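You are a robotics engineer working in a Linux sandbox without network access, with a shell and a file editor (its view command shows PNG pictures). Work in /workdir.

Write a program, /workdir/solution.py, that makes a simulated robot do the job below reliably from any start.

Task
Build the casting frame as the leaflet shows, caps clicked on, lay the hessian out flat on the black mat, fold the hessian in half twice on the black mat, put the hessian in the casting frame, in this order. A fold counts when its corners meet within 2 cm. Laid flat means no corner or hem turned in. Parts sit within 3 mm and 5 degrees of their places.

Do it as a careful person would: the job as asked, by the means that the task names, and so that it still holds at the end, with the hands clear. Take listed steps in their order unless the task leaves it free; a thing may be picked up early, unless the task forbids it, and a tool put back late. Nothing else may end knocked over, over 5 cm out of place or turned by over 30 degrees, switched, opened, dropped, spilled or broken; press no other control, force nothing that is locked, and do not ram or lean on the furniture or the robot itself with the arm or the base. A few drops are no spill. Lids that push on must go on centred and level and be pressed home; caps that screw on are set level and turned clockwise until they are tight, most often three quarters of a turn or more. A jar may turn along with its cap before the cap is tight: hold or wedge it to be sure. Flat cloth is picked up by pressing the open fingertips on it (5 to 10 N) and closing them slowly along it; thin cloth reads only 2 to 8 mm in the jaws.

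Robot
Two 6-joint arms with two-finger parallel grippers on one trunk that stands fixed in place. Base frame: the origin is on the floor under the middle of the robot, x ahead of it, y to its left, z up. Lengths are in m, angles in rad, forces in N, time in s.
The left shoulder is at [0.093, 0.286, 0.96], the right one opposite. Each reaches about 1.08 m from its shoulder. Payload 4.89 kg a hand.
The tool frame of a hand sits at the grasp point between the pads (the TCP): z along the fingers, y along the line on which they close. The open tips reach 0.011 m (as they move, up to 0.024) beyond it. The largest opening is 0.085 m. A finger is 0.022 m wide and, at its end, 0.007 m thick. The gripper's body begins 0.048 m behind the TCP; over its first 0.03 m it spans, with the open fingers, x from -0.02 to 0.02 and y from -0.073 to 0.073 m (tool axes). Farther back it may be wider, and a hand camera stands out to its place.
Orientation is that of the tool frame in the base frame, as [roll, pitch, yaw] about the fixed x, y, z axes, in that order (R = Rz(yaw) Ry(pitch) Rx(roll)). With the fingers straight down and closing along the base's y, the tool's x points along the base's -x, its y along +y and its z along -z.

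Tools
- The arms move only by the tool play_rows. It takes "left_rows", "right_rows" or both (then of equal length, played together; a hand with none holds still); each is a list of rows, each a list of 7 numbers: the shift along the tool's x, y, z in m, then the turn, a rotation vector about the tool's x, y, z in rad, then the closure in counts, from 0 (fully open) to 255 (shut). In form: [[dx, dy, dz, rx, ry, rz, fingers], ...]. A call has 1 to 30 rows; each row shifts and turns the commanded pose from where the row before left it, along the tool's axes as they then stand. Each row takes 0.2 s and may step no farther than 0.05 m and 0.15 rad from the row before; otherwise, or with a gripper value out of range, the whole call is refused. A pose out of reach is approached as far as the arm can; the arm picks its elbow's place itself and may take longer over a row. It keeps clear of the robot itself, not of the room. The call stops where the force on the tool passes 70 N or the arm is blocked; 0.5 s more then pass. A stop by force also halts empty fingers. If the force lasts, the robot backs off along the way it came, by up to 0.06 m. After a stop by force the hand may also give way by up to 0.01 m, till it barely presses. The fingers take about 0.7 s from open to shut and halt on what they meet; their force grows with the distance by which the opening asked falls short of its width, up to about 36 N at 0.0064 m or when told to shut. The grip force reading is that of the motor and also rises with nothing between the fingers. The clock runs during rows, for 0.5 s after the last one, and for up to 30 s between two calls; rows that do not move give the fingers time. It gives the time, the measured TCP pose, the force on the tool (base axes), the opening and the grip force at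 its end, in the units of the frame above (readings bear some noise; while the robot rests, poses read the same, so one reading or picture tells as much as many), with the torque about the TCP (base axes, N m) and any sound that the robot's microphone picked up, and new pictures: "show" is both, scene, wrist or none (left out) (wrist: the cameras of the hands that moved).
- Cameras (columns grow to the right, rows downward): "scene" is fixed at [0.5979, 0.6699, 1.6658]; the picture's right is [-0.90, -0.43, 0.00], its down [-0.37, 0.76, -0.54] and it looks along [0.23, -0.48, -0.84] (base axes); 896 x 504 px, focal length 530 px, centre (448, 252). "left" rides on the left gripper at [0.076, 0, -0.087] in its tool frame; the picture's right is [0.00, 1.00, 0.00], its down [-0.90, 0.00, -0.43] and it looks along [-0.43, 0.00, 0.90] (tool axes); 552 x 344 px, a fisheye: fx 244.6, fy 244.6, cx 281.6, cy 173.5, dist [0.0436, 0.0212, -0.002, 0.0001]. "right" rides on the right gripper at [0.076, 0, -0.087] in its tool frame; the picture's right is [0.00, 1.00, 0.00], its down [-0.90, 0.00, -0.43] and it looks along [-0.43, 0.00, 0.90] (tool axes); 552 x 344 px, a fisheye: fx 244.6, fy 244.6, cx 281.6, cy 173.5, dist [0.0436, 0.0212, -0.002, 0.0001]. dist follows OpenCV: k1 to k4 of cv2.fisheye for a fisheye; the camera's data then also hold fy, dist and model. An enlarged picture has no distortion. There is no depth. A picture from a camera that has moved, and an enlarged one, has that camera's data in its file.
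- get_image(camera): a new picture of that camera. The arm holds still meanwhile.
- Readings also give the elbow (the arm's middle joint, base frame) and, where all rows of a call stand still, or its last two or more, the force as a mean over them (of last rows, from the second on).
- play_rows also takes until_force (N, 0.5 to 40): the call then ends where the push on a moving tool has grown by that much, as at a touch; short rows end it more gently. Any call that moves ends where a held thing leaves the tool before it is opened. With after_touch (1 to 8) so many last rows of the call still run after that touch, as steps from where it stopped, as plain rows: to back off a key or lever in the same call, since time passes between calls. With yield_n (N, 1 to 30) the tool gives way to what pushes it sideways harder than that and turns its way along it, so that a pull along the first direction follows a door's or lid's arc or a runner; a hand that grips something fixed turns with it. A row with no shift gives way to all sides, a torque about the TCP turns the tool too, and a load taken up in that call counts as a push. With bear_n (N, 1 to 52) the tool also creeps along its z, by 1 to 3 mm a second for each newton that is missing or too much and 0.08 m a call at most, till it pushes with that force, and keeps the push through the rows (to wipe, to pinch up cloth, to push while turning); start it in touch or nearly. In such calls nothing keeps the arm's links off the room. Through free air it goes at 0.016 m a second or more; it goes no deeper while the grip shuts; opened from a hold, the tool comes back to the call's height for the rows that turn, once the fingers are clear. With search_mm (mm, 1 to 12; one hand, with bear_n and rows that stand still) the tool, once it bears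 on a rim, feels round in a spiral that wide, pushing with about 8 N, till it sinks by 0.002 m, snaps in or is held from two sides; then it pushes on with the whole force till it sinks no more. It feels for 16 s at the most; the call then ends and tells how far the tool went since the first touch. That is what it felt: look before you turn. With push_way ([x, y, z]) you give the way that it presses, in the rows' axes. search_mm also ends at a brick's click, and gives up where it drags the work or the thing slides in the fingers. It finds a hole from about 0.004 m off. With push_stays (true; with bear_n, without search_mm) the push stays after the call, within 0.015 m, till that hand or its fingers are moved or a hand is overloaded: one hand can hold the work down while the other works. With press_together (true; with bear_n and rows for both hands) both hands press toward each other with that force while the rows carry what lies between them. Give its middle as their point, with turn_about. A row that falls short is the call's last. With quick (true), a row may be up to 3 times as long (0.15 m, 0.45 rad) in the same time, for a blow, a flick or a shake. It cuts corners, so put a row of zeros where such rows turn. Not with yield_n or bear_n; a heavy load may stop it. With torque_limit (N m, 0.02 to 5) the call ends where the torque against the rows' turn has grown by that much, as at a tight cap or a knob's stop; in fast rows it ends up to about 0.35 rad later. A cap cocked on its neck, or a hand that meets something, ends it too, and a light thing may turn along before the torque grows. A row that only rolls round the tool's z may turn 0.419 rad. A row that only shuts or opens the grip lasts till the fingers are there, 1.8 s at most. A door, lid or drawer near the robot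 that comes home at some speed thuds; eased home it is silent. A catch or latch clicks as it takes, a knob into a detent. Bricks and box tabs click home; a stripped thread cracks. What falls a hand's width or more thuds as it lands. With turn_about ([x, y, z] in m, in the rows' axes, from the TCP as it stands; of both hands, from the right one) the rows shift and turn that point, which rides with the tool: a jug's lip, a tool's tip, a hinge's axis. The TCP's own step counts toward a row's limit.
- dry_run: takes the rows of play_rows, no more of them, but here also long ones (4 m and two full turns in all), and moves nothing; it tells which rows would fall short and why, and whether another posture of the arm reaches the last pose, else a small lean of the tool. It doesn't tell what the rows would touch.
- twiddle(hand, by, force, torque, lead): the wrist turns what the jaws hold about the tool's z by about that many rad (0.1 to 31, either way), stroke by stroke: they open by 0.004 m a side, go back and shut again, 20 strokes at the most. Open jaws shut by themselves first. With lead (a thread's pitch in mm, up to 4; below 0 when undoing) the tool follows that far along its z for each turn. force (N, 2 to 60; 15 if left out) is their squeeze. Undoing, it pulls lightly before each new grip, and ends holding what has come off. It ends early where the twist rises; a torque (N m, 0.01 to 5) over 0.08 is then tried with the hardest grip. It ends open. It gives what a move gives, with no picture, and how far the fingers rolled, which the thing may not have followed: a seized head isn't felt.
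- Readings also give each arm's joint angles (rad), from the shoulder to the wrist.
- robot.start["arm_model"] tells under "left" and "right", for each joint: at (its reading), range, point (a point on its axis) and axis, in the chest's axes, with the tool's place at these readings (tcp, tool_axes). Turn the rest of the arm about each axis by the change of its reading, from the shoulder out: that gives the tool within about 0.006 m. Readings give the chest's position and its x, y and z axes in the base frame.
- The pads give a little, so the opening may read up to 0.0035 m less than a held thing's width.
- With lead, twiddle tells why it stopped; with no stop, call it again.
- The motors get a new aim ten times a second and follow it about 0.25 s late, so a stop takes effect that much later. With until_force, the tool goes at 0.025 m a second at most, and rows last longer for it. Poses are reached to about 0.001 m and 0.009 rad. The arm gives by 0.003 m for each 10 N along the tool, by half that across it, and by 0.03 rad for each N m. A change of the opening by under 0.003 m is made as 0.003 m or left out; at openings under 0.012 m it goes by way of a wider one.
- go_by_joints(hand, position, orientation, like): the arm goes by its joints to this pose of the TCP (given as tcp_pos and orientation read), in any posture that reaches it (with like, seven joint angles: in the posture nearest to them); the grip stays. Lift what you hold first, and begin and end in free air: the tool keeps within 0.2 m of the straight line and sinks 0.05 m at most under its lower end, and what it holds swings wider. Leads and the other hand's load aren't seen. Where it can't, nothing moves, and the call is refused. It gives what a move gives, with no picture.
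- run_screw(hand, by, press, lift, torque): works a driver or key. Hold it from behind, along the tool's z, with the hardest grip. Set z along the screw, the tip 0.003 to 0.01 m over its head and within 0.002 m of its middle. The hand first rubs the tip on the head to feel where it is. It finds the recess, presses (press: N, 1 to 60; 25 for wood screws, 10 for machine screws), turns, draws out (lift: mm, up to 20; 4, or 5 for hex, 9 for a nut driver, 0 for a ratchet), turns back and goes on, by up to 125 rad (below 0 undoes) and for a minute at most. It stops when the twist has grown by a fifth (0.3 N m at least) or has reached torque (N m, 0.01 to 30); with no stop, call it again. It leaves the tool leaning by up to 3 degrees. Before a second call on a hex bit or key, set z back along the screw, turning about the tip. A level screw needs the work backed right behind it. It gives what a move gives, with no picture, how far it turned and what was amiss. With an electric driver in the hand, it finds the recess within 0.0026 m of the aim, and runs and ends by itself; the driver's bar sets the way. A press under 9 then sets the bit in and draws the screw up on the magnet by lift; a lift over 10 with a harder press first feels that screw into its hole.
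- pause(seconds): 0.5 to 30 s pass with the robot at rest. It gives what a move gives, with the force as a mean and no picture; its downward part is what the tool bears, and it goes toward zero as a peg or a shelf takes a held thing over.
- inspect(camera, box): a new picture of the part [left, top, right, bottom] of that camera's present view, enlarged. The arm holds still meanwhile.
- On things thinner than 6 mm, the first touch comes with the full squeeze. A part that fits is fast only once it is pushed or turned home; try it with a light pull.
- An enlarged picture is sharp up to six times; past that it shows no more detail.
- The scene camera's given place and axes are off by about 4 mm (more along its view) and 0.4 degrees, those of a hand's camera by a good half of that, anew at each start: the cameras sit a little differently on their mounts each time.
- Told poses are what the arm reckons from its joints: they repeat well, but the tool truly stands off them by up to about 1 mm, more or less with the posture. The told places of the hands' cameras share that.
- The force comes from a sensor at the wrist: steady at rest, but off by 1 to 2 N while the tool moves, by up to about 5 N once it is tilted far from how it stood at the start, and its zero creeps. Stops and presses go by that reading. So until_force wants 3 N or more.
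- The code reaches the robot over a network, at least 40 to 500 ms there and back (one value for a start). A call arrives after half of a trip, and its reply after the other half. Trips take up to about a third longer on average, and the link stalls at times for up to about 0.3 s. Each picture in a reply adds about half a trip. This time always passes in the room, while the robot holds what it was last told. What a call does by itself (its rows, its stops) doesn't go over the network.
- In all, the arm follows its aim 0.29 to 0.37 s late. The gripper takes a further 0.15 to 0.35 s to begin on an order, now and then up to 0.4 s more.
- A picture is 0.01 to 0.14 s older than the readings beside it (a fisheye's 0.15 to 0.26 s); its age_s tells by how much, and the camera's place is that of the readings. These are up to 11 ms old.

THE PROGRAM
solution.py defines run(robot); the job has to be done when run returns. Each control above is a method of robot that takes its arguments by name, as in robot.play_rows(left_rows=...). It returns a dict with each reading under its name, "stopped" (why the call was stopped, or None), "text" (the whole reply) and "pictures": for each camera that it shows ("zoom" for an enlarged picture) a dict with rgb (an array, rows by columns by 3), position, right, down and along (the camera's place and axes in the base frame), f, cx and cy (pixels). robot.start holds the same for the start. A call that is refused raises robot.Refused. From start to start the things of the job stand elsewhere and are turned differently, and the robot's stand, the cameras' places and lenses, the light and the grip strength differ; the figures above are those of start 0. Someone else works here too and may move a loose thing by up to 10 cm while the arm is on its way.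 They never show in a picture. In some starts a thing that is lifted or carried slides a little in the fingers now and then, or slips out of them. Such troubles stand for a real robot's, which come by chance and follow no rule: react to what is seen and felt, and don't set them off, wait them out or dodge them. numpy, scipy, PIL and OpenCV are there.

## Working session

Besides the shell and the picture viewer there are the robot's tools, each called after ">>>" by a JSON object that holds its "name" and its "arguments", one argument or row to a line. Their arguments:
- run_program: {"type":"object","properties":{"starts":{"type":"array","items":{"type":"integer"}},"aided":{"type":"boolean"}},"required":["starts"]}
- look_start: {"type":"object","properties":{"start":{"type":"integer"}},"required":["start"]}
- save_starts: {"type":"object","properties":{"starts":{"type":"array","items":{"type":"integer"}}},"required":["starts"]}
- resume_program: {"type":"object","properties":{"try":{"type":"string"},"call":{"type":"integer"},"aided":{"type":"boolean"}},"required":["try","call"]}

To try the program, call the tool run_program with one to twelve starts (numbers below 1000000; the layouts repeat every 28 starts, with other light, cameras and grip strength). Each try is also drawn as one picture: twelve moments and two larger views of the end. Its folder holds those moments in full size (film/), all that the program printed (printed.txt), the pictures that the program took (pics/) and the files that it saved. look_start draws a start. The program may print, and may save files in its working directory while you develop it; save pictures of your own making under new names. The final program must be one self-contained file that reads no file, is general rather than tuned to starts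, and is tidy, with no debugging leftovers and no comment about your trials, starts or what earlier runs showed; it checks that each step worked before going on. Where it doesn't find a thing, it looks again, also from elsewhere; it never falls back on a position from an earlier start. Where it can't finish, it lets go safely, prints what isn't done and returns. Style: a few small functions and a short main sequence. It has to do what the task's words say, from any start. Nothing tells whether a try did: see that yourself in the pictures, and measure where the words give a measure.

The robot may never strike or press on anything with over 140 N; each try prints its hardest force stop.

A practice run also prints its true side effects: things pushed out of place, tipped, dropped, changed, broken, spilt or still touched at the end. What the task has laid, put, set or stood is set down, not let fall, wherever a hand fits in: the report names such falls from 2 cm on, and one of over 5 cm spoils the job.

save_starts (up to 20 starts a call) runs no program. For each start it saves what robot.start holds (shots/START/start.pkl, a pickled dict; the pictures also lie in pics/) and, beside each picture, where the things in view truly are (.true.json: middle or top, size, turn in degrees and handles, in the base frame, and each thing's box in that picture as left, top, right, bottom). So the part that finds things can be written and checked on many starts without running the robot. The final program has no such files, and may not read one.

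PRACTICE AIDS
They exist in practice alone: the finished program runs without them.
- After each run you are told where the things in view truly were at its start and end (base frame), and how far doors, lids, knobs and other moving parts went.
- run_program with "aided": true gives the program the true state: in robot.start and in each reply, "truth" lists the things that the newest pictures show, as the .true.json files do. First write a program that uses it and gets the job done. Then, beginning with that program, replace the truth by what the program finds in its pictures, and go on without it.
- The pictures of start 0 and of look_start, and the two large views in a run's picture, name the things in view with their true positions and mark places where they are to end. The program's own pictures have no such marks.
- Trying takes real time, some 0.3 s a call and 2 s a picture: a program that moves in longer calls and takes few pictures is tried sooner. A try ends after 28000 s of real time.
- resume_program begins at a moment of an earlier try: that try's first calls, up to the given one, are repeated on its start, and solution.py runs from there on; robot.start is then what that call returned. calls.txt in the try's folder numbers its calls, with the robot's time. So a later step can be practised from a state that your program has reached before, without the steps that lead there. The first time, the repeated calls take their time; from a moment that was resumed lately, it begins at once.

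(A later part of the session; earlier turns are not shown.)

```bash
cd /workdir; cat src/e_cloth.py; cat src/d_see_cloth.py
```

```text
# ---------------------------------------------------------------- handling the hessian

MAT_LOOKOUTS = [pose((0.70, 0.0), 1.02), pose((0.66, 0.1), 1.1), pose((0.66, -0.1), 1.1), pose((0.84, 0.0), 1.1)]
Grip = namedtuple('Grip', 'inside outside tilt force draw')     # draw: a first stroke inward that stands a fold up
CORNER_GRIPS = [Grip(0.040, 0.004, 2, 8, 0), Grip(0.044, -0.006, 0, 8, 0)]
FOLD_GRIP = Grip(0.021, 0.014, 4, 5, 0.006)


def park(hand):
    """Takes a hand up and out to its own side."""
    aside = pose((0.6, 0.36 * hand.side), 1.0, -30 * hand.side)
    if apart(hand.pose, aside) > 0.01:
        rise(hand, 0.88)
        hand.go(pose((hand.pose[0] * 0.8 + 0.12, 0.27 * hand.side), max(hand.pose[2], 0.95), hand.pose[3]), (aside, OPEN))


def find_mat(rig, table):
    def see(picture):
        return see_mat(picture, table + MAT[2]) or []
    park(rig.right)
    return search(rig.left, see, 'black mat', MAT_LOOKOUTS)


def survey(rig, mat, middle=None, height=0.3):
    """The hessian's outline, seen from right above it."""
    def see(picture):
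        outline = see_hessian(picture, (mat.edge - 0.08, mat.y - 0.23), (mat.near + 0.38, mat.y + 0.195), mat.z + 0.001)
        return [] if outline is None else outline
    middle = np.array((mat.near + MAT[0] / 2, mat.y)) if middle is None else middle
    rise(rig.left, mat.z + 0.13)
    park(rig.right)
    for _ in range(3):
        rig.left.go((camera_over(np.r_[middle, mat.z], mat.z + height, 0), OPEN), still=2)
        outline = see(rig.left.look(150, 150))
        if not len(outline):
            outline = search(rig.left, see, 'hessian', MAT_LOOKOUTS)
        before, middle = middle, (outline.min(0) + outline.max(0)) / 2
        if apart(before, middle) < 0.04:
            break
    note('survey', middle, [(t['own_corners'], t['lies_open'], t['top_z']) for t in truth('hessian')])
    return outline


def holds_cloth(*hands):
    return all(hand.width > 0.0008 for hand in hands)


def carry(rig, *legs, step=0.015, still=1):
    """Moves hands that hold the hessian; raises Slipped if one loses it."""
    rig.move(*legs, step=step, still=still)
    if not holds_cloth(*legs[0]):
        raise Slipped


def touch(rig, spots, opening):
    """Sets the fingertips down on the cloth at {hand: pose}."""
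    rig.move({hand: (shifted(at, (0, 0, 0.065)), opening) for hand, at in spots.items()},
             {hand: shifted(at, (0, 0, 0.014)) for hand, at in spots.items()}, still=1)
    for hand, at in spots.items():
        hand.feel(shifted(at, (0, 0, -0.016)))


def pinch(rig, hands, force, drift=(0, 0)):
    """Presses the open fingertips on the cloth and closes them along it; tells whether they hold it."""
    if not rig.move({hand: (shifted(hand.pose, drift), 0) for hand in hands}, jaw=0.003, still=2, bear_n=force):
        rig.move({hand: (None, 0) for hand in hands}, still=2)
    rig.move({hand: shifted(hand.pose, (0, 0, 0.004)) for hand in hands}, still=1)
    note('pinch', *hands)
    return holds_cloth(*hands)


def pinch_edge(hand, mat, point, inward, yaw, grip):
    """Pinches at an edge: one finger stands inside it and the other sweeps in toward it."""
    way, opening = heading(inward), grip.inside + grip.outside
    at = pose(point + way * (grip.inside - opening / 2), mat.z + 0.001, yaw, grip.tilt * way)
    touch(hand.rig, {hand: backed(at, TIP)}, opening)
    if grip.draw:
        hand.go(shifted(hand.pose, grip.draw * way), step=0.002, still=1, bear_n=grip.force)
    return pinch(hand.rig, [hand], grip.force, way * opening / 2)


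def let_go(rig, mat):
    """Lowers onto the mat whatever cloth the hands still hold, and opens them."""
    hands = [hand for hand in (rig.left, rig.right) if hand.opening < 0.003 and holds_cloth(hand)]
    for hand in (rig.left, rig.right):
        if hand not in hands:
            park(hand)
    if hands:
        def over_mat(x, z):
            return {hand: pose((mat.near + x, mat.y + 0.08 * hand.side * (len(hands) - 1)), mat.z + z, hand.pose[3])
                    for hand in hands}
        rig.move(over_mat(0.2, 0.3), over_mat(0.2, 0.2), over_mat(0.1, 0.06), over_mat(0.07, 0.035), step=0.02)
        rig.move({hand: (None, 0.04) for hand in hands}, still=2)


def corner_pairs(outline, mat):
    """Pairs of corners for the left and the right hand that may be the ends of one hem, the likeliest first."""
    def doubt(pair):
        return abs((pair[1][0] - pair[0][0]) % len(outline) / 1000 - HESSIAN.mean())
    corners = [(i, inward) for i, inward in sharp_corners(outline) if outline[i, 0] > mat.edge + 0.02]
    pairs = [[(outline[i], inward) for i, inward in pair] for pair in sorted(itertools.permutations(corners, 2), key=doubt)]
    return [(left, right) for left, right in pairs if apart(left[0], right[0]) > 0.14 and left[0][1] > right[0][1] - 0.03]


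def take_corner(hand, mat, corner, grip):
    """Pinches a corner; gives the yaw that later points it into the laid hessian, or None."""
    tip, inward = corner
    turn = nearest(-45 * hand.side - inward, 0, 360)
    yaw = nearest(inward - 90, -60 * hand.side - turn / 2)
    hand.go(pose(tip, mat.z + 0.16, yaw))
    if pinch_edge(hand, mat, tip, inward, yaw, grip):
        return yaw + turn
    hand.grip(0.03)
    return None


def spread(rig, mat, yaws):
    """Lifts the hessian by two corners, draws their hem taut and lays it down toward the robot."""
    def held(x, z, span):
        return {hand: pose((mat.near + x, mat.y + hand.side * span / 2), mat.z + z, yaw) for hand, yaw in yaws.items()}
    high = held(0.155, 0.33, 0.18)
    carry(rig, {hand: np.r_[((2 * hand.pose + at) / 3)[:2], mat.z + 0.18, ((hand.pose + at) / 2)[3:]] for hand, at in high.items()},
          high, step=0.025)
    rig.move(held(0.155, 0.33, 0.27), step=0.003, until_force=4.5)
    span = apart(rig.left.pose, rig.right.pose) - 0.006
    note('taut', span, *yaws)
    carry(rig, held(0.34, 0.29, span), step=0.02, still=4)
    carry(rig, *[held(x, z, span) for x, z in ((0.335, 0.26), (0.275, 0.238), (0.215, 0.208), (0.145, 0.163), (0.09, 0.113),
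                                               (0.06, 0.068), (0.05, 0.033))], step=0.014)
    for hand in yaws:
        hand.feel(shifted(hand.pose, (0, 0, -0.02)))
    rig.move({hand: (shifted(hand.pose, -0.022 * heading(-45 * hand.side)), 0.044) for hand in yaws}, jaw=0.003, bear_n=5, still=1)
    rig.move(*[{hand: shifted(hand.pose, (*-out * heading(-45 * hand.side), up)) for hand in yaws}
               for out, up in ((0, 0.005), (0.035, 0.005), (0.035, 0.05))], step=0.012)


def tug(rig, mat, corners, shifts):
    """Presses on corners and draws them along the mat; shifts is {hand: (corner's index, shift)}."""
    inward = {hand: unit(corners.mean(0) - corners[i]) for hand, (i, _) in shifts.items()}
    spots = {hand: pose(corners[i] + 0.025 * inward[hand], mat.z + TIP, -90 * hand.side) for hand, (i, _) in shifts.items()}
    rig.move({hand: (shifted(at, (0, 0.03 * hand.side, 0.1)), 0) for hand, at in spots.items()},
             {hand: shifted(at, (0, 0, 0.006)) for hand, at in spots.items()}, still=1)
    rig.move(dict.fromkeys(spots), still=6, bear_n=5)
    note('press', *spots)
    rig.move({hand: shifted(hand.pose, by) for hand, (_, by) in shifts.items()}, step=0.003, bear_n=5, still=2)
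    note('drawn', *spots)
    rig.move({hand: shifted(hand.pose, (0, 0, 0.05)) for hand in spots})


def lay_out(rig, mat):
    """Lays the hessian out flat on the mat; gives its corners."""
    for attempt in range(12):
        outline = survey(rig, mat)
        if is_oblong(outline, HESSIAN, 0.01, 0.01):
            return quadrangle(outline)
        pairs = corner_pairs(outline, mat)
        note('pairs', pairs)
        if not pairs:
            raise Stuck('no corners')
        park(rig.left)
        yaws = {}
        for hand, corner, first in ((rig.right, pairs[0][1], 0), (rig.left, pairs[0][0], 1)):
            for tried in range(3):
                yaws[hand] = take_corner(hand, mat, corner, CORNER_GRIPS[(first + tried) % 2])
                if yaws[hand] is not None:
                    break
            else:
                raise Stuck('missed')
        spread(rig, mat, yaws)
        outline = survey(rig, mat)
        if is_oblong(outline, HESSIAN, 0.03, 0.03):
            smooth(rig, mat, quadrangle(outline))
    raise Stuck('the hessian would not lie flat')


def fold_lengthwise(rig, mat, corners):
    """Lifts the hessian by its middle line and lays it down doubled, its near end a little over the table's edge."""
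    near, far = corners[:2].mean(0), corners[2:].mean(0)
    yaw, hands = bearing(far - near), (rig.left, rig.right)
    spots = {hand: pose(end + 0.028 * hand.side * heading(yaw), mat.z + TIP, yaw) for hand, end in zip(hands, (near, far))}
    rig.left.go(shifted(spots[rig.left], (-0.03, 0.06, 0.12)))
    rig.right.go(shifted(spots[rig.right], (-0.03, -0.12, 0.12)))
    touch(rig, spots, 0.05)
    if not pinch(rig, hands, 8):
        raise Slipped
    span, y = apart(rig.left.pose, rig.right.pose), mat.y - 0.08
    def held(x, dy, z, lean=0):
        return {hand: pose((x + span * (hand is rig.right), y + dy), mat.z + z, 0, (0, lean)) for hand in hands}
    x, x_edge = mat.near + 0.04, mat.edge + 0.001
    carry(rig, {hand: shifted(hand.pose, (0, 0, 0.12)) for hand in hands}, held(x, 0.14, 0.153), still=2)
    carry(rig, held(x, 0.13, 0.133), held(x, 0.08, 0.093, 10), held(x, 0.03, 0.055, 25), held(x, 0.01, 0.033, 35), held(x, 0, 0.031, 35))
    note('laid', [t['own_corners'] for t in truth('hessian')] if rig.robot.get_image(camera='scene') else 0)
    carry(rig, held(x_edge, 0, 0.031, 35), step=0.012)
    rig.move({hand: (None, 0.025) for hand in hands}, still=2)
    rig.move(held(x_edge, -0.03, 0.058, 35), held(x_edge, -0.03, 0.12))
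    size = extent(corners) * (1, 0.5)
    outline = survey(rig, mat, np.array((mat.edge + 0.11, y + 0.08)), 0.26)
    if not is_oblong(outline, size, 0.012, 0.03):
        raise Slipped
    return quadrangle(outline)


def side_by_side(rig, middle, z, span, lean):
    """Poses with both hands' fingertips on a line across, leaning away from the robot, the wrists splayed."""
    poses = {}
    for hand in (rig.left, rig.right):
        yaw = -90 * hand.side
        tool = Rotation.from_euler('xy', (-12 * hand.side, -lean), degrees=True).as_matrix() @ axes(pose((0, 0), 0, yaw))
        poses[hand] = pose_with((middle[0], middle[1] + hand.side * span / 2, z) - TIP * tool[:, 2], tool, yaw)
    return poses


def fold_across(rig, mat, corners):
    """Takes the strip's overhanging end by its faces and lays it over onto the far end."""
    near, far, hands = corners[:2].mean(0), corners[2:].mean(0), (rig.left, rig.right)
    span = extent(corners)[1] - 0.036
    grip = side_by_side(rig, (mat.edge - 0.007, near[1]), mat.z + 0.001, span, 68)
    rig.move({hand: (at, 0.06) for hand, at in side_by_side(rig, (mat.edge - 0.07, near[1]), mat.z + 0.13, span + 0.1, 40).items()},
             {hand: backed(at, 0.05) for hand, at in grip.items()}, still=1)
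    rig.move(grip, step=0.015, still=1)
    rig.move({hand: (None, 0) for hand in hands}, jaw=0.008, still=2)
    note('faces', *hands)
    start, end = np.array((mat.edge - 0.007, near[1])), far - (0.026, 0)
    carry(rig, *[side_by_side(rig, start + part * (end - start), mat.z + z, span, lean) for part, z, lean in
                 ((0.07, 0.031, 62), (0.25, 0.066, 45), (0.5, 0.086, 20), (0.75, 0.071, -5), (0.92, 0.046, -15), (1, 0.025, -18))],
          step=0.012)
    rig.move({hand: (shifted(hand.pose, (0.008, 0)), 0.016) for hand in hands}, still=2)
    rig.move({hand: shifted(hand.pose, (0.03, 0, -0.008)) for hand in hands}, step=0.006, still=1)
    rig.move(side_by_side(rig, far, mat.z + 0.1, span + 0.06, 0))
    survey(rig, mat, far - (0.065, 0), 0.19)
    touch(rig, {rig.left: pose(corners[3] - (0.01, 0.013), mat.z + TIP + 0.004)}, 0)
    rig.left.go(None, still=4, bear_n=8)
    outline = survey(rig, mat, far - (0.065, 0), 0.19)
    if not is_oblong(outline, extent(corners) * (0.5, 1), 0.012, 0.015):
        raise Slipped
    return quadrangle(outline)


def put_in_frame(rig, mat, corners, frame):
    """Takes the folded hessian by its last fold and lays it in the frame."""
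    hand, fold, inward = rig.left, corners[:2].mean(0), bearing(corners[0] - corners[1]) - 90
    hand.go(pose(fold, mat.z + 0.14, inward - 90))
    if not pinch_edge(hand, mat, fold, inward, inward - 90, FOLD_GRIP):
        raise Slipped
    def held(x, height):
        return {hand: pose(on_frame(frame, x, 0, 0), frame.table + INLAY_TOP + TIP + height, frame.yaw - 90)}
    carry(rig, {hand: shifted(hand.pose, (0.02, 0, 0.07))}, {hand: pose(fold + (0.07, 0), mat.z + 0.235, -90)})
    note('hang', [t['own_corners'] for t in truth('hessian')] if rig.robot.get_image(camera='scene') else 0)
    carry(rig, held(0.085, 0.195), step=0.02, still=3)
    carry(rig, *[held(x, height) for x, height in ((0.085, 0.122), (0.06, 0.11), (0.026, 0.094), (-0.012, 0.071),
                                                   (-0.042, 0.047), (-0.058, 0.024), (-0.064, 0.012))], step=0.012)
    hand.feel(held(-0.064, -0.005)[hand])
    note('down', hand, [t['own_corners'] for t in truth('hessian')] if rig.robot.get_image(camera='scene') else 0)
    hand.go((shifted(hand.pose, (-0.006, 0, 0.002)), 0.018), still=2)
    hand.go(shifted(hand.pose, (-0.006, 0, 0.04)), shifted(hand.pose, (-0.006, 0, 0.1)), step=0.015)
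    hand.go((camera_over(np.r_[frame.centre, mat.z], mat.z + 0.2, 0), OPEN), still=2)
    hand.look(130, 130)
    note('end', [(t['own_corners'], t['lies_open'], t['top_z']) for t in truth('hessian')])


# ---------------------------------------------------------------- finding the mat and the hessian

HESSIAN = np.array([0.276, 0.254])
MAT = np.array([0.32, 0.37, 0.002])
Mat = namedtuple('Mat', 'near y z edge')            # x of its near side, y of its middle, its top, x of the table's edge


def runs_of(flags, along):
    """The stretches of a line over which flags hold, as (from, to)."""
    ends = np.flatnonzero(np.diff(np.r_[0, flags, 0])).reshape(-1, 2)
    return [(along[a], along[b - 1]) for a, b in ends if b - a > 8]


def see_mat(picture, z):
    """The black mat and the table's edge, told by the green of the table; or None."""
    grid = plane_grid(on_plane(picture, (276, 200), z), 0.26, z, 0.001)
    redness, blueness, _ = cv2.split(sample(picture, shades(picture), grid))
    green = (redness < 0.05) & (redness + blueness < -0.16) & (2 * redness - blueness < 0.2)
    strips = runs_of(green[:, 160:360].mean(1) > 0.5, grid[:, 0, 0])
    if not strips:
        return None
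    edge, near = strips[0]
    beside = (grid[:, 0, 0] > near + 0.01) & (grid[:, 0, 0] < near + 0.15)
    for right, left in runs_of(green[beside].mean(0) < 0.5, grid[0, :, 1]):
        if abs(left - right - MAT[1]) < 0.02:
            return Mat(near, (left + right) / 2, z, edge)
    return None


def see_hessian(picture, low, high, z):
    """The hessian's outline within a box, anticlockwise with a point every mm; or None."""
    grid = plane_grid(np.add(low, high) / 2, np.subtract(high, low).max() / 2, z, 0.0007)
    image = np.nan_to_num(sample(picture, shades(picture), grid))
    redness, blueness, light = cv2.split(image)
    inside = np.all((grid[..., :2] > low) & (grid[..., :2] < high), -1)
    cloth = blobs(cv2.erode(np.uint8(inside & (blueness < -0.33) & (redness > 0.05)), disc(9)), 5000)
    if not cloth:
        return None
    seeds = np.int32(cv2.erode(np.uint8((blueness > -0.2) | (redness < -0.05)), disc(5)) | ~inside)
    cv2.fillPoly(seeds, cloth[:1], 2)
    regions = cv2.watershed(np.uint8(np.clip(np.dstack([light * 45, 128 + 120 * image[..., :2]]), 0, 255)), seeds)
    pixels = blobs(cv2.morphologyEx(np.uint8(regions != 1), cv2.MORPH_OPEN, disc(3)))[0]
    outline = gaussian_filter1d(grid[pixels[:, 1], pixels[:, 0], :2], 1.5, axis=0, mode='wrap')
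    way = np.r_[0, np.cumsum(apart(outline[1:], outline[:-1]))]
    return np.array([np.interp(np.arange(0, way[-1], 0.001), way, part) for part in outline.T]).T


def sharp_corners(outline):
    """The outline's right-angled corners, as (index, bearing into the cloth)."""
    def arms(reach):
        ahead, behind = (np.roll(outline, k, 0) - outline for k in (-reach, reach))
        return bearing(ahead.T), (bearing(behind.T) - bearing(ahead.T)) % 360
    (_, close), (ahead, wide) = arms(10), arms(25)
    tips = (close == minimum_filter1d(close, 41, mode='wrap')) & (close < 130) & (np.abs(wide - 88) < 28)
    return [(i, ahead[i] + wide[i] / 2) for i in np.flatnonzero(tips)]


def quadrangle(outline):
    """Where the four sides' lines meet: near left, near right, far right, far left."""
    centre, _, turn = cv2.minAreaRect(np.float32(outline))
    lines = []
    for facing in nearest(turn, 0, 90) + np.array([90, 180, 270, 0]):
        out, along = (outline - centre) @ heading(facing), (outline - centre) @ heading(facing + 90)
        side = outline[(out > 0) & (np.abs(along) < 0.75 * along.max())]
        dx, dy, x, y = cv2.fitLine(np.float32(side * 1000), cv2.DIST_L1, 0, 0.01, 0.01).ravel()
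        lines.append(np.cross((x / 1000, y / 1000, 1), (dx, dy, 0)))
    meets = np.cross(lines, np.roll(lines, -1, 0))
    return meets[:, :2] / meets[:, 2:]


def extent(corners):
    """A quadrangle's length away from the robot and its width."""
    return apart(corners, np.roll(corners, 1, 0)).reshape(2, 2).mean(0)


def is_oblong(outline, size, slack, rounding):
    """Whether an outline fills an oblong of a size, right into its corners."""
    corners = quadrangle(outline)
    filled = cv2.contourArea(np.float32(outline)) / cv2.contourArea(np.float32(corners))
    blunt = apart(outline[:, None], corners).min(0).max()
    misfit = np.abs(np.sort(extent(corners)) - np.sort(size)).max()
    note('oblong', corners, extent(corners), filled, blunt, misfit)
    return misfit < slack and blunt < rounding and abs(filled - 1) < 0.04
```

```bash
cd /workdir; cat src/b_see.py; cat src/c_frame.py
```

```text
# ---------------------------------------------------------------- finding the frame's parts

Fence = namedtuple('Fence', 'name length hole tongue redness contrast')     # hole: from the middle; tongue: below the top
LONG = Fence('long fence', 0.248, 0.108, 0.018, (0.2, 0.85), 0.2)
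SHORT = Fence('short fence', 0.218, 0.093, 0.0, (-0.35, 0.22), 0.4)
THICK, TALL, TONGUE = 0.018, 0.036, 0.026           # a fence's section, and the length of a tongue
CAP = 0.018                                         # a cap's width and height
INLAY = np.array([0.097, 0.082])                    # half the size of the blue inlay
INLAY_TOP, BASE_TOP, PIN_TOP = 0.019, 0.018, 0.066  # above the table
Frame = namedtuple('Frame', 'centre yaw table')


def inlay_outline(picture, z):
    """The outline of the blue patch that has the inlay's size, or None."""
    rgb = cv2.GaussianBlur(picture['rgb'].astype(np.float32), (0, 0), 0.9)
    for outline in blobs(rgb[..., 2] > rgb[..., 0], 3000) + blobs(shades(picture)[..., 1] > 0.12, 3000):
        size = sorted(cv2.minAreaRect(np.float32(on_plane(picture, outline, z)[:, :2]))[1], reverse=True)
        if np.abs(size / (2 * INLAY) - 1).max() < 0.2:
            return outline[::max(1, len(outline) // 200)]
    return None


def inlay_guess(picture, outline, z):
    centre, size, yaw = cv2.minAreaRect(np.float32(on_plane(picture, outline, z)[:, :2]))
    return np.array([*centre, z, nearest(yaw + 90 * (size[1] > size[0]), 0)])


def fit_inlay(views, guess):
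    """From (picture, outline) pairs: the inlay's x, y, z and yaw, the error of the camera's mount, the misfit."""
    def misfit(p):
        local = [(on_plane(remounted(picture, p[4:]), outline, p[2]) - p[:3]) @ spin(p[3]) for picture, outline in views]
        return 1000 * np.r_[(np.abs(np.vstack(local)[:, :2]) - INLAY).max(1), p[4:7], 0.6 * p[7:]]
    best = least_squares(misfit, np.r_[guess, np.zeros(6)], loss='soft_l1', x_scale=np.r_[[1e-3] * 3, 0.1, [1e-3] * 6])
    return best.x[:4], best.x[4:], np.percentile(np.abs(best.fun), 80) / 1000


def fence_edges(kind, gap):
    """For each edge of a fence's top, points just inside and just outside it; the origin is the top's middle."""
    run, edges = np.linspace(-1, 1, 24), []
    for sign in (1, -1):
        ring = np.array([*heading(172 * run), 0 * run]).T
        edges += [[np.c_[run * (kind.length / 2 - TONGUE), 0 * run + sign * (THICK / 2 + d), 0 * run] for d in (-gap, gap)],
                  [np.c_[0 * run + sign * (kind.length / 2 + d), run * 0.006, 0 * run - kind.tongue] for d in (-gap, gap)],
                  [ring * (0.0037 - d) + (sign * kind.hole, 0, -kind.tongue) for d in (-gap, gap)]]
    return np.array(edges)


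def edge_steps(picture, image, kind, origins, turns, gap):
    """For fences at several places: the image's mean step from outside to inside across each edge."""
    edges = fence_edges(kind, gap)
    points = origins[:, None] + edges.reshape(-1, 3) @ turns.swapaxes(1, 2)
    values = sample(picture, image, points).reshape(len(points), *edges.shape)
    return np.nan_to_num(values[:, :, 0] - values[:, :, 1]).mean(2)


def fit_fence(picture, kind, middle, turn, spread):
    """Lays a fence on the picture's edges, starting from its top's middle and its axes.

    Gives the shift (m) and the turn (degrees) in those axes, which spread limits, and the steps in
    colour across the two sides, the two ends and the two holes.
    """
    def placed(moves):
        return middle + moves[:, :3] @ turn.T, turn @ Rotation.from_rotvec(moves[:, 3:], degrees=True).as_matrix()
    image, random = shades(picture), np.random.default_rng(0)
    pixel = np.linalg.norm(middle - picture['position']) / picture['f']
    trials = random.uniform(-1, 1, (3000, 6)) * spread
    for gap in np.geomspace(0.0025, max(0.0004, 0.8 * pixel), 9):
        steps = np.linalg.norm(edge_steps(picture, image, kind, *placed(trials), gap), axis=-1)
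        elite = trials[np.argsort(-np.sqrt(steps) @ np.tile([2, 1, 1], 2))[:40]]
        trials = elite[random.integers(20, size=500)] + 0.6 * np.subtract(*elite[random.integers(40, size=(2, 500))])
    best = np.median(elite, 0)
    return best, edge_steps(picture, image, kind, *placed(best[None]), 0.002)[0].reshape(2, 3, 3).swapaxes(0, 1)


def fit_standing(picture, kind, middle, yaw):
    """x, y and yaw of a level fence whose top's middle is near a point, and the steps across its edges."""
    move, steps = fit_fence(picture, kind, middle, spin(yaw), (0.022, 0.006, 0, 0, 0, 3))
    return np.array([*(middle + spin(yaw) @ move[:3])[:2], yaw + move[5]]), steps


def strip_kernel(length, yaw, cell):
    """Rewards a strip as wide as a fence and marks down what goes on beyond its ends."""
    along, across, _ = np.abs(plane_grid((0, 0), 0.15, 0, cell) @ spin(yaw)).transpose(2, 0, 1)
    inside = (across < 0.007) & (along < length / 2)
    beyond = (across < 0.007) & (np.abs(along - length / 2 - 0.016) < 0.009)
    return np.float32(inside / inside.sum() - 0.25 * beyond / beyond.sum())


def see_fences(picture, kind, table):
    """x, y and yaw of the fences of a kind that stand on the table."""
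    cell, top = 0.002, table + TALL
    grid = plane_grid(on_plane(picture, (276, 250), top), 0.42, top, cell)
    redness, blueness, light = cv2.split(np.nan_to_num(sample(picture, shades(picture), grid)))
    ridge = cv2.morphologyEx(light, cv2.MORPH_TOPHAT, disc(15)) > kind.contrast
    mask = np.float32(ridge & (redness > kind.redness[0]) & (redness < kind.redness[1]) & (blueness < 0.2))
    yaws = np.arange(-150, 30, 2.0)
    scores = np.array([cv2.filter2D(mask, -1, strip_kernel(kind.length, yaw, cell)) for yaw in yaws])
    found = []
    while scores.max() > 0.55:
        turn, row, column = np.unravel_index(scores.argmax(), scores.shape)
        along, across, _ = np.abs((grid - grid[row, column]) @ spin(yaws[turn])).transpose(2, 0, 1)
        scores[:, (along < 0.15) & (across < 0.017)] = 0
        fence, steps = fit_standing(picture, kind, grid[row, column], yaws[turn])
        sides, ends, holes = steps[..., 2]
        if min(sides.min(), ends.max(), holes.max()) > 0.22:
            found.append(fence)
    return found


def see_caps(picture, z):
    """The middles of the red caps, taken to lie at a height."""
    redness = shades(picture)[..., 0]
    found = []
    for outline in blobs(cv2.morphologyEx(np.uint8(redness > 0.72), cv2.MORPH_OPEN, disc(3)), 25):
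        pixel, size, _ = cv2.minAreaRect(outline)
        middle = on_plane(picture, pixel, z)
        size = np.array(size) / picture['f'] * ((middle - picture['position']) @ picture['along'])
        if 0.8 * CAP < size.min() and size.max() < 1.9 * CAP and 1 < outline.min() and outline.max() < len(redness) - 2:
            found.append(middle)
    return found


# ---------------------------------------------------------------- building the frame

LOOKOUTS = [pose((0.84, 0.22), 1.12, 0, (8, 0)), pose((0.70, 0.38), 1.10), pose((0.74, 0.0), 1.10),
            pose((0.78, 0.50), 1.08, -90), pose((0.80, 0.15), 1.05, -130)]
TRAVEL = 0.13           # height of the TCP over the table on the way
TRIES = 5


def rise(hand, z):
    if hand.pose[2] < z:
        hand.go(shifted(hand.pose, (0, 0, z - hand.pose[2])))


def search(hand, see, what, lookouts=LOOKOUTS):
    """Looks from one place after another till see(picture) gives something."""
    for lookout in lookouts:
        hand.go((lookout, OPEN), still=1)
        found = see(hand.look(172, 172))
        if len(found):
            return found
    raise Stuck(f'no {what} is to be seen')


def camera_over(point, z, yaw, tilt=0):
    """The pose from which the upper middle of the hand's picture falls on a point."""
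    at = pose(point, z, yaw, -tilt * heading(yaw))
    camera, gaze = at[:3] + axes(at) @ CAMERA, axes(at) @ (-0.26, 0, 0.97)
    return shifted(at, (point[:3] - camera - gaze * (point[2] - camera[2]) / gaze[2])[:2])


def find_frame(hand, z=0.76):
    """Measures the base from several sides; the same pictures tell how the camera sits on the hand."""
    def see(picture):
        outline = inlay_outline(picture, z)
        return [] if outline is None else inlay_guess(picture, outline, z)
    for _ in range(TRIES):
        guess, views = search(hand, see, 'base', LOOKOUTS[1:]), []
        for yaw, height, tilt in ((60, 0.19, 12), (0, 0.17, 0), (-40, 0.24, -10), (-90, 0.19, 8), (-150, 0.17, 0)):
            hand.go(camera_over(guess, z + height, yaw, tilt), still=2)
            picture = hand.look(130, 130)
            views += [(picture, outline) for outline in [inlay_outline(picture, z)] if outline is not None]
        if len(views) >= 4:
            inlay, error, misfit = fit_inlay(views, guess)
            note('frame', inlay, error * 1000, misfit)
            if misfit < 0.0012:
                hand.mount_error += error
                return Frame(inlay[:2], inlay[3], inlay[2] - INLAY_TOP)
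    raise Stuck('the base could not be measured')


def on_frame(frame, x, y, height):
    return np.r_[frame.centre, frame.table] + spin(frame.yaw) @ (x, y, height)


def over_base(frame, point):
    return np.all(np.abs((np.r_[point[:2] - frame.centre, 0] @ spin(frame.yaw))[:2]) < INLAY + 0.03)


def fence_grip(hand, fence, offset, table):
    """The pose and opening for taking a fence beside its middle, tipped over it as far as the reach needs."""
    top = fence[:2] - offset * heading(fence[2])
    outward = heading(fence[2] + 90) * np.sign(heading(fence[2] + 90) @ (top - hand.root[:2]))
    for tilt in range(56):
        cos, sin = heading(tilt)
        depth = 0.022 * cos ** 2
        excess = (depth + THICK / 2 * sin) * sin / cos
        at = pose(top, table + TALL, fence[2], tilt * outward)
        at = backed(shifted(at, -excess / 2 * np.r_[cos * outward, sin]), TIP - depth)
        if hand.slack(at) > 0.009:
            return at, THICK * cos + excess + 0.008
    return None, None


def take_fence(hand, kind, frame):
    """Takes the nearest loose fence of a kind; gives how far from its middle, or None if that failed."""
    def loose(picture):
        return [f for f in see_fences(picture, kind, frame.table) if not over_base(frame, f)]
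    fence = min(search(hand, loose, kind.name), key=lambda f: f[0])
    for _ in range(TRIES):
        for offset in (kind.hole - CAMERA[0], 0.06):
            at, opening = fence_grip(hand, fence, offset, frame.table)
            if at is not None and np.hypot(*at[4:]) < 30:
                break
        if at is None:
            raise Stuck(f'a {kind.name} is out of reach')
        hover = backed(at, 0.075)
        hand.go((shifted(hover, (0, 0, max(0, frame.table + TRAVEL - hover[2]))), OPEN), hover, still=2)
        seen = loose(hand.look())
        if not seen:
            return None
        before, fence = fence, min(seen, key=lambda f: apart(f, fence))
        note('fence', fence, at, opening)
        if apart(fence, before) < 0.008:
            break
    at, opening = fence_grip(hand, fence, offset, frame.table)
    hand.go((backed(at, 0.06), opening), backed(at, 0.032), still=1)
    if not hand.feel(at, 6):
        hand.grip(0, jaw=0.004)
        note('gripped', hand)
        if abs(hand.width - THICK) < 0.004:
            return offset
        hand.grip(opening, jaw=0.004)
    hand.go(hover)
    return None


def fence_in_hand(hand, kind, offset):
    """How far the held fence's middle lies from the TCP along the fence; None if it is not there."""
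    if abs(hand.width - THICK) > 0.004:
        return None
    at, turn = hand.pose, axes(hand.pose) @ np.diag([-1.0, 1, -1])
    move, steps = fit_fence(hand.look(100, 100), kind, at[:3] + turn @ (offset, 0, -0.003), turn, (0.02, 0.0015, 0.01, 0, 0, 0))
    note('in hand', move[:3] * 1000, np.linalg.norm(steps, axis=-1).ravel(), [(t['centre'], t['tilt']) for t in truth(kind.name)])
    return offset + move[0]


def jiggle(hand, about, radius, force):
    """Circles round a place while bearing down lightly."""
    circle = [pose(about[:2] + radius * heading(angle), hand.pose[2], about[3]) for angle in range(0, 721, 45)]
    hand.go(*circle, pose(about, hand.pose[2], about[3]), still=1, bear_n=force)


def lower_on_pins(hand, home, slack):
    """Lowers the held part, jiggling it where it catches; tells whether it got near home."""
    for radius in (0.002, 0.002, 0.003, 0.004, None):
        hand.feel(shifted(home, (0, 0, -0.012)), 12)
        note('down', hand, home, [(t['centre'], t['tilt']) for t in truth('short fence')])
        if hand.pose[2] < home[2] + slack:
            return True
        if radius:
            jiggle(hand, home, radius, 6)
            note('jiggled', hand)
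    return False


def seat_fence(hand, kind, offset, place, yaw, frame):
    """Lowers the held fence onto its two pins, its top's middle to a place; tells whether it went home."""
    hand.go(pose(place[:2] - offset * heading(yaw), frame.table + TRAVEL, yaw), still=2, step=0.03)
    offset = fence_in_hand(hand, kind, offset)
    if offset is None:
        return False
    home = pose(place[:2] - offset * heading(yaw), place[2] + 0.002, yaw)
    hand.settle(shifted(home, (0, 0, 0.044 + kind.tongue)))
    note('above', hand, home)
    return lower_on_pins(hand, home, 0.004)


def set_down(hand, at, table):
    """Stands the held part on the table and lets go."""
    rise(hand, table + 0.075)
    hand.go(shifted(at, (0, 0, hand.pose[2] - at[2])), shifted(at, (0, 0, 0.03)), step=0.03)
    hand.feel(shifted(at, (0, 0, -0.015)), 10)
    note('set down', hand)
    hand.grip(0.04, jaw=0.004)
    rise(hand, table + TRAVEL)


def fit_a_fence(hand, kind, place, yaw, frame):
    for _ in range(TRIES):
        offset = take_fence(hand, kind, frame)
        if offset is None:
            continue
        if np.hypot(*hand.pose[4:]) < 28:
            rise(hand, frame.table + TRAVEL)
            if seat_fence(hand, kind, offset, place, yaw, frame):
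                hand.grip(0.032, jaw=0.005)
                rise(hand, frame.table + TRAVEL)
                return
            raise Stuck('not seated')
        across = nearest(frame.yaw + 90, -60)
        set_down(hand, pose(on_frame(frame, 0.168, 0, 0)[:2] - offset * heading(across), frame.table + TALL, across), frame.table)
    raise Stuck(f'a {kind.name} would not go on its pins')


def build_frame(hand, frame):
    for side in (-1, 1):
        fit_a_fence(hand, LONG, on_frame(frame, 0, side * (SHORT.hole + 0.0004), BASE_TOP + TALL), frame.yaw, frame)
    for side in (-1, 1):
        fit_a_fence(hand, SHORT, on_frame(frame, side * (LONG.hole + 0.0007), 0, BASE_TOP + TALL), nearest(frame.yaw + 90, -60), frame)
    for x, y in itertools.product((-1, 1), repeat=2):
        fit_a_cap(hand, on_frame(frame, x * LONG.hole, y * SHORT.hole, PIN_TOP), frame)


def cap_yaw(cap, others, frame):
    """The yaw at which the fingers, coming down beside a cap, stay clearest of the other caps and the base."""
    def room(yaw):
        fingers = [cap[:2] + side * out * heading(yaw + 90) + along * heading(yaw)
                   for side in (-1, 1) for out in (0.016, 0.028) for along in (-0.011, 0, 0.011)]
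        to_base = (np.abs((fingers - frame.centre) @ spin(frame.yaw)[:2, :2]) - INLAY - 0.033).max(1).min()
        return min([0.012, to_base] + [apart(fingers, other).min() - CAP / 2 for other in others])
    return max(range(-135, 45, 15), key=lambda yaw: room(yaw) - 1e-5 * abs(yaw + 90))


def take_cap(hand, frame):
    """Takes a loose cap; tells whether it is in the jaws."""
    def loose(picture):
        return [cap for cap in see_caps(picture, frame.table + CAP / 2)
                if not over_base(frame, cap) and apart(cap, hand.root) < 1.05]
    caps = search(hand, loose, 'loose cap', LOOKOUTS[1:] + LOOKOUTS[:1])
    cap = min(caps, key=lambda c: c[0])
    for _ in range(TRIES):
        yaw = cap_yaw(cap, [other for other in caps if apart(other, cap) > 0.01], frame)
        hand.go((pose(cap[:2] + 0.05 * heading(yaw), frame.table + 0.11, yaw), OPEN), still=2)
        caps = loose(hand.look(130, 130))
        if not caps:
            return False
        before, cap = cap, min(caps, key=lambda c: apart(c, cap))
        note('cap', cap, yaw)
        if apart(cap, before) < 0.008:
            break
    at = pose(cap, frame.table + 0.004 + TIP, yaw)
    hand.go((shifted(at, (0, 0, 0.07)), CAP + 0.012))
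    hand.settle(shifted(at, (0, 0, 0.022)))
    if not hand.feel(at, 6):
        hand.grip(0, jaw=0.005)
        note('gripped', hand)
        if abs(hand.width - CAP) < 0.004:
            return True
        hand.grip(CAP + 0.012, jaw=0.005)
    rise(hand, frame.table + TRAVEL)
    return False


def fit_a_cap(hand, pin, frame):
    for _ in range(TRIES):
        if not take_cap(hand, frame):
            continue
        rise(hand, frame.table + 0.11)
        home = pose(pin, frame.table + BASE_TOP + TALL + 0.004 + TIP, hand.pose[3])
        hand.go(shifted(home, (0, 0, 0.03)), step=0.03)
        hand.settle(shifted(home, (0, 0, 0.018)))
        hand.look(70, 190)
        hand.feel(shifted(home, (0, 0, -0.01)), 4)
        note('touch', hand, home)
        hand.feel(shifted(home, (0, 0, -0.015)), 35)
        note('press', hand, home)
        hand.grip(0.03, jaw=0.005)
        hand.look(70, 190)
        rise(hand, frame.table + 0.11)
        return
```

```bash
cd /workdir; cat dev.py x.py mk.py lg.sh sh.py outl.py; cat solution.py; ls runs | tail -20
```

```text
"""development hooks: logging, saving of pictures, truth"""
import sys,pickle,time,os
sys.path.insert(0,'/workdir')
import numpy as np, core
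from core import *
np.set_printoptions(precision=4,suppress=True,linewidth=200)
T0=time.time()
class D: n=0; calls=0; truth=None; rig=None; log=open('log.txt','w'); quiet=()
def fmt(a):
    if isinstance(a,Hand): return f"{a.name[0].upper()}{np.round(a.pose[:3],4)}{np.round(a.pose[3:],1)} F{a.read('force')} T{a.read('ft_torque')} w={a.width}"
    if isinstance(a,(float,np.floating)): return '%.4f'%a
    return str(a).replace('\n','')
def note(*a):
    s=f'[{D.calls} p{D.n} {time.time()-T0:.0f}s] '+' '.join(map(fmt,a)); D.log.write(s+'\n'); D.log.flush()
core.note=note
class Spy:
    def __init__(s,r): s.r=r; s.start=r.start; s.Refused=r.Refused
    def __getattr__(s,k):
        f=getattr(s.r,k)
        def call(**kw):
            rep=f(**kw); D.calls+=1
            if rep.get('truth'): D.truth=rep['truth']
            if k in('inspect','get_image'):
                D.n+=1; p=dict(list(rep['pictures'].values())[0]); p['truth']=rep.get('truth'); p['cam']=kw['camera']
                if D.rig: p['read']={k:v for k,v in D.rig.state.items() if k not in('pictures','text','arm_model','truth')}; p['err']=getattr(D.rig,kw['camera']).mount_error.copy() if kw['camera']!='scene' else None
                pickle.dump(p,open('p%03d.pkl'%D.n,'wb'))
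            else:
                ex={a:v for a,v in rep.items() if 'joints allow' not in a and not a.startswith(('left_','right_','chest','time_s','text','pictures','truth')) and v is not None and 'as much as was asked' not in str(v)}
                if ex: note('   *',str(ex)[:300])
            return rep
        return call
def rig_for(robot):
    D.rig=Rig(Spy(robot)); return D.rig
def truth(name): return [t for t in D.truth or [] if t['name']==name]
def scene(rig,P=(0.785,-0.015,0.78),r=100):
    if not hasattr(D,'sc'): D.sc=rig.robot.r.get_image(camera='scene')['pictures']['scene']; D.calls+=1
    u,v=project(D.sc,P); return rig.robot.inspect(camera='scene',box=[int(b) for b in (max(0,u-r),max(0,v-r),min(895,u+r),min(503,v+r))])
core.truth=truth
from dev import *
TOUCH=0.7665
def hes(g=None):
    if g is not None: g.robot.get_image(camera='scene')
    return truth('hessian')[0]
def C(g=None): return np.array(hes(g)['own_corners'])
def rep(g,tag,fresh=False):
    h=hes(g if fresh else None); print(tag,h['own_corners'],h['lies_open'],h['top_z'])
def pinch(h,p,yaw,w,F=6,jaw=0.003):
    h.go((pose(p,0.82,yaw),w),pose(p,0.774,yaw)); h.feel(pose(p,0.75,yaw),4)
    z=h.pose[2]; h.grip(0,jaw=jaw,bear_n=F); print('pinch',h.name,'z %.4f %.4f'%(z,h.pose[2]),'w',h.width)
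def near(h): return h.look(70,205)
def top(g):
    L,R=g.left,g.right
    g.move({L:shifted(L.pose,(0,0,0.06)),R:shifted(R.pose,(0,0,0.06))},{L:pose((0.62,0.3),0.95,L.pose[3]),R:(pose((0.75,-0.02),0.98,0),OPEN)},still=2)
    return R.look(135,150)
def arc(a,b,peak,n=10):
    legs=[]
    for s in np.linspace(0,1,n+1)[1:]:
        k=0.25*(1-np.cos(np.pi*s))+0.5*s
        legs.append({h:shifted(a[h]+(b[h]-a[h])*k,(0,0,peak*np.sin(np.pi*s))) for h in a})
    return legs
def pinch(h,p,yaw,w,F=6,jaw=0.003,lift=0.012):
    h.go((pose(p,0.80,yaw),w),pose(p,0.774,yaw),still=1); h.feel(pose(p,0.75,yaw),4)
    z=h.pose[2]; ok=h.go((None,0),still=2,jaw=jaw,bear_n=F); w0=h.width
    if not ok: h.go((None,0),still=2)
    h.go(shifted(h.pose,(0,0,lift)),step=0.006,still=1)
    print('pinch',h.name,'z %.4f'%z,'w',w0,h.width,ok); return h.width>0.0008
def cpinch(h,tip,az,yaw,din=0.034,dout=0.002,F=8,anchor=1,lift=0.004,jaw=0.003):
    u=heading(az); w=din+dout; p=np.array(tip[:2])+u*(din-w/2)
    h.go((pose(p,0.80,yaw),w),pose(p,0.774,yaw),still=1); h.feel(pose(p,0.75,yaw),4)
    z=h.pose[2]; ok=h.go((shifted(h.pose,u*w/2*anchor),0),still=2,jaw=jaw,bear_n=F); w0=h.width
    if not ok: h.go((None,0),still=2)
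    h.go(shifted(h.pose,(0,0,lift)),step=0.006,still=1)
    print('pinch',h.name,'z %.4f'%z,'w',w0,h.width,ok,h.pose[:3]); return h.width>0.0008
def cpinch(h,tip,az,yaw,din=0.034,dout=0.002,F=8,anchor=1,lift=0.004,jaw=0.003,tilt=0,z0=0.80):
    u=heading(az); w=din+dout; ln=tilt*u; p=np.array(tip[:2])+u*(din-w/2-TIP*np.radians(tilt))
    h.go((pose(p,z0,yaw,ln),w),pose(p,0.778,yaw,ln),still=1); h.feel(pose(p,0.75,yaw,ln),4)
    z=h.pose[2]; ok=h.go((shifted(h.pose,u*w/2*anchor),0),still=2,jaw=jaw,bear_n=F); w0=h.width
    if not ok: h.go((None,0),still=2)
    h.go(shifted(h.pose,(0,0,lift)),step=0.006,still=1)
    print('pinch',h.name,'z %.4f'%z,'w',w0,h.width,ok,h.pose[:3]); return h.width>0.0008
def mpinch(g,spots,w=0.05,F=8,jaw=0.003):
    g.move({h:(pose(p,0.82,y),w) for h,(p,y) in spots.items()},{h:pose(p,0.774,y) for h,(p,y) in spots.items()},still=1)
    for h,(p,y) in spots.items(): h.feel(pose(p,0.75,y),4)
    ok=g.move({h:(None,0) for h in spots},jaw=jaw,still=2,bear_n=F)
    if not ok: g.move({h:(None,0) for h in spots},still=2)
    print('pinch',[(h.width,h.pose[:3]) for h in spots],ok)
def W(g,x,z,w,lean=0,yc=-0.015,yl=-135,yr=-45):
    return {g.left:pose((x,yc+w/2),z,yl,(lean,0)),g.right:pose((x,yc-w/2),z,yr,(lean,0))}
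def sides(c): return np.round(np.linalg.norm(c-np.roll(c,-1,0),axis=1),3)
def rep(g,tag,fresh=False):
    h=hes(g if fresh else None); print(tag,h['own_corners'],h['lies_open'],h['top_z'],sides(np.array(h['own_corners'])))
def gaps(g):
    c=C(); print('  gaps',[(f'{i}{j}',int(1000*np.linalg.norm(c[i]-c[j]))) for i,j in itertools.combinations(range(4),2)])
def diag(c): return np.round([np.linalg.norm(c[0]-c[2]),np.linalg.norm(c[1]-c[3])],4)
def fold1(g,c,bias=0.0,w=0.05,F=8,inset=0.025,look=True):
    L,R=g.left,g.right
    a,b=(c[0]+c[3])[:2]/2,(c[1]+c[2])[:2]/2; u=unit(a-b); yaw=bearing(u); v=heading(yaw-90)
    mpinch(g,{L:(a-inset*u+bias*v,yaw-180),R:(b+inset*u+bias*v,yaw-180)},w=w,F=F); near(L); d=C()-c; print('moved',d[:,0])
    s={L:L.pose,R:R.pose}
    at=lambda d,z,lean=0:{h:pose(s[h][:2]+d*v,z,s[h][3],-lean*v) for h in s}
    g.move(at(0,0.90),at(0.08,0.905),step=0.015,still=2)
    g.move(at(0.07,0.88),at(0.02,0.84,-10),at(-0.03,0.80,-25),at(-0.05,0.775,-35),at(-0.06,0.773,-35),step=0.015,still=1)
    g.move({h:(None,0.025) for h in s},still=2)
    g.move(at(-0.09,0.80,-35)); top(g); rep(g,'fold1'); c=C(); print('  e1',(c[0]-c[3])*1000,(c[1]-c[2])*1000)
def steps(g,h,tip,az,yaw,din,dout,tilt,F=8,n=4,d=0.009):
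    u=heading(az); w=din+dout; ln=tilt*u; p=np.array(tip[:2])+u*(din-w/2-TIP*np.radians(tilt))
    h.go((pose(p,0.82,yaw,ln),w),pose(p,0.782,yaw,ln),still=1); h.feel(pose(p,0.75,yaw,ln),4); h.go(None,still=2,bear_n=F); near(h); print('touch',h.pose[2],h.read('ft_torque'))
    for k in range(n):
        dd=d if k<n-1 else h.opening
        h.go((shifted(h.pose,u*dd/2),h.opening-dd),jaw=0.003,bear_n=F); near(h); print(h.width,h.pose[2],h.read('force'),h.read('ft_torque'),C()[:,1:].ravel())
def foldx(g,c,w=0.05,F=8,inset=0.028,bias=0):
    L,R=g.left,g.right
    a,b=(c[2]+c[3])[:2]/2,(c[0]+c[1])[:2]/2; u=unit(b-a); yaw=bearing(u); v=heading(yaw+90)
    g.move({L:pose((0.62,0.05),0.86,0),R:pose((0.86,-0.1),0.86,0)})
    mpinch(g,{L:(a+inset*u+bias*v,yaw),R:(b-inset*u+bias*v,yaw)},w=w,F=F); d=C(g)-c; print('moved',d[:,1])
    s={L:L.pose,R:R.pose}
    at=lambda d,z,lean=0:{h:pose(s[h][:2]+d*v,z,s[h][3],lean*v) for h in s}
    g.move(at(0,0.89),at(0.08,0.895),step=0.015,still=2); rep(g,'hang',True)
    g.move(at(0.07,0.875),at(0.02,0.835,10),at(-0.03,0.797,25),at(-0.05,0.775,35),at(-0.06,0.773,35),step=0.015,still=1); print('calls',D.calls)
    g.move({h:(None,0.025) for h in s},still=2)
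    g.move(at(-0.09,0.80,35),at(-0.09,0.86,0)); over(g); rep(g,'fold1'); c=C(); print('  e1',(c[0]-c[1])*1000,(c[3]-c[2])*1000)
def over(g):
    L,R=g.left,g.right
    g.move({L:pose((0.60,0.3),0.95,0),R:(pose((0.73,-0.02),0.98,0),OPEN)},still=2); return R.look(135,150)
EDGE=0.59; Z=0.743
def tipat(x,y,z,lean,yaw=-90):
    return backed(pose((x,y),z,yaw,(lean,0)),TIP)
def facegrip(g,h,y,lean=72,z=Z,yaw=-90):
    at=tipat(EDGE-0.006,y,z,lean,yaw)
    h.go((pose((0.50,y),0.87,yaw,(40,0)),0.06),backed(at,0.06),still=1); h.look(110,170)
    h.go(at,step=0.015,still=1); h.look(110,170); h.grip(0,jaw=0.008); h.look(110,170); print('face',h.width,h.read('force'))
def pose_of(p,tool,yaw0):
    lean = heading(bearing(tool[:, 2])) * np.degrees(np.arccos(np.clip(-tool[2, 2], -1, 1)))
    return np.array([*p,nearest(-bearing(axes([0,0,0,0,*lean]).T@tool[:,0]),yaw0,360),*lean])
def pair(g,mid,z,span,lean,turn=0,splay=12):
    out={}
    for h in (g.left,g.right):
        tool=spin(turn)@Rotation.from_euler('xy',(-h.side*splay,-lean),degrees=True).as_matrix()@axes(pose((0,0),0,-90*h.side))
        tip=np.r_[np.array(mid)+h.side*span/2*heading(turn+90),z]
        out[h]=pose_of(tip-TIP*tool[:,2],tool,turn-90*h.side)
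    return out
def opened(P,w): return {h:(p,w) for h,p in P.items()}
def facegrip2(g,y,span,lean=68):
    L,R=g.left,g.right
    at=pair(g,(EDGE-0.007,y),Z,span,lean)
    g.move(opened(pair(g,(0.52,y),0.87,span+0.1,40),0.06),{h:backed(p,0.05) for h,p in at.items()},still=1)
    print(g.move(at,step=0.015,still=1)); L.look(110,170); g.move({h:(None,0) for h in at},jaw=0.008,still=2); L.look(110,170); print('face',L.width,R.width,L.read('force'),R.read('force'),L.pose,R.pose)
import glob
def resume(robot,run):
    g=rig_for(robot); st=os.path.basename(os.getcwd())
    f=[f for f in glob.glob(f'/workdir/runs/{run}_*/state.pk')]
    f=f[0] if len(f)==1 else [a for a in f if a.split('/')[-2].split('_')[1]==st.split('_')[-1]][0]
    F,mat,g.left.mount_error=pickle.load(open(f,'rb')); pickle.dump((F,mat,g.left.mount_error),open('state.pk','wb'))
    return g,g.left,g.right,Frame(*F),Mat(*mat)
def gaps(g,tag=''):
    c=C(); print(tag,'gaps',' '.join(f'{i}{j}:{int(1000*np.linalg.norm(c[i]-c[j]))}' for i,j in itertools.combinations(range(4),2)),'rel',np.round((c-c[1])*1000).astype(int).tolist())
import glob
open('/workdir/core.py','w').write(''.join(open(f).read() for f in sorted(glob.glob('/workdir/src/*.py'))))
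#!/bin/bash
# lg.sh run pattern [width]
for d in runs/$1*; do echo == $d; grep -E "$2" $d/log.txt | sed 's/array//g; s/np.float64//g; s/  */ /g; s/\[ /[/g; s/ \]/]/g; s/, / /g' | cut -c1-${3:-200}; done
import sys,pickle,glob,os
from tile import *
d=sorted(glob.glob('runs/*'))
run=[x for x in d if os.path.basename(x).startswith(sys.argv[1])][-1]
cols=int(sys.argv[2]); w=int(sys.argv[3]); names=sys.argv[4:]
fs=[]
for n in names: fs+=sorted(glob.glob(f'{run}/{n}.pkl'),key=os.path.getmtime)
ims=[pickle.load(open(f,'rb'))['rgb'][...,::-1] for f in fs]
cv2.imwrite('v/a.jpg',tile(ims,cols,w,[os.path.basename(f)[:-4] for f in fs]))
import sys,pickle,glob,cv2,numpy as np
sys.path.insert(0,'/workdir')
import core
from core import *
from ortho import ortho
core.note=print
np.set_printoptions(precision=4,suppress=True,linewidth=200)
c=eval(sys.argv[1]); half=float(sys.argv[2]); ims=[]; cell=half/250
mat=Mat(0.625,-0.015,0.742,0.591)
for a in sys.argv[3:]:
    r,n=a.split(':')
    for d in sorted(glob.glob(f'runs/{r}*')):
        fs=sorted(glob.glob(d+'/p*.pkl')); f=fs[int(n)-1 if int(n)>0 else int(n)]
        p=pickle.load(open(f,'rb'))
        if p.get('err') is not None: p=remounted(p,p['err'])
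        im=ortho(p,c,half,cell=cell)
        o=see_hessian(p,(mat.edge - 0.08, mat.y - 0.23), (mat.near + 0.38, mat.y + 0.195),0.743)
        px=lambda q:(int(round((c[1]+half-q[1])/cell)),int(round((c[0]+half-q[0])/cell)))
        if o is not None:
            for q in o[::3]: cv2.circle(im,px(q),0,(255,255,0),-1)
            for i,a in sharp_corners(o): cv2.line(im,px(o[i]),px(o[i]+0.02*heading(a)),(255,0,255),1)
        cv2.putText(im,d[5:]+f[-9:-4],(150,495),0,0.5,(0,255,0)); ims.append(im)
while len(ims)>3 and len(ims)%3: ims.append(ims[0]*0)
cv2.imwrite('v/a.jpg',np.vstack([np.hstack(ims[i:i+3]) for i in range(0,len(ims),3)]))
import sys; sys.path.insert(0,'/workdir')
from x import *
def run(robot):
    g,L,R,F,mat=resume(robot,'057')
    for s in (0.003,0.005,0.008,0):
        c=quadrangle(survey(g,mat)); print(s,diag(c),diag(C()),C().tolist())
        if s: u=unit(c[0]-c[2]); tug(g,mat,c,{L:(0,s*u),R:(2,-s*u)})
053_start31
053_start32
053_start33
053_start34
053_start35
054_start30
054_start31
054_start32
054_start33
054_start34
054_start35
055_start31
056_start31
057_start36
057_start37
057_start38
057_start39
057_start40
057_start41
058_start40
```

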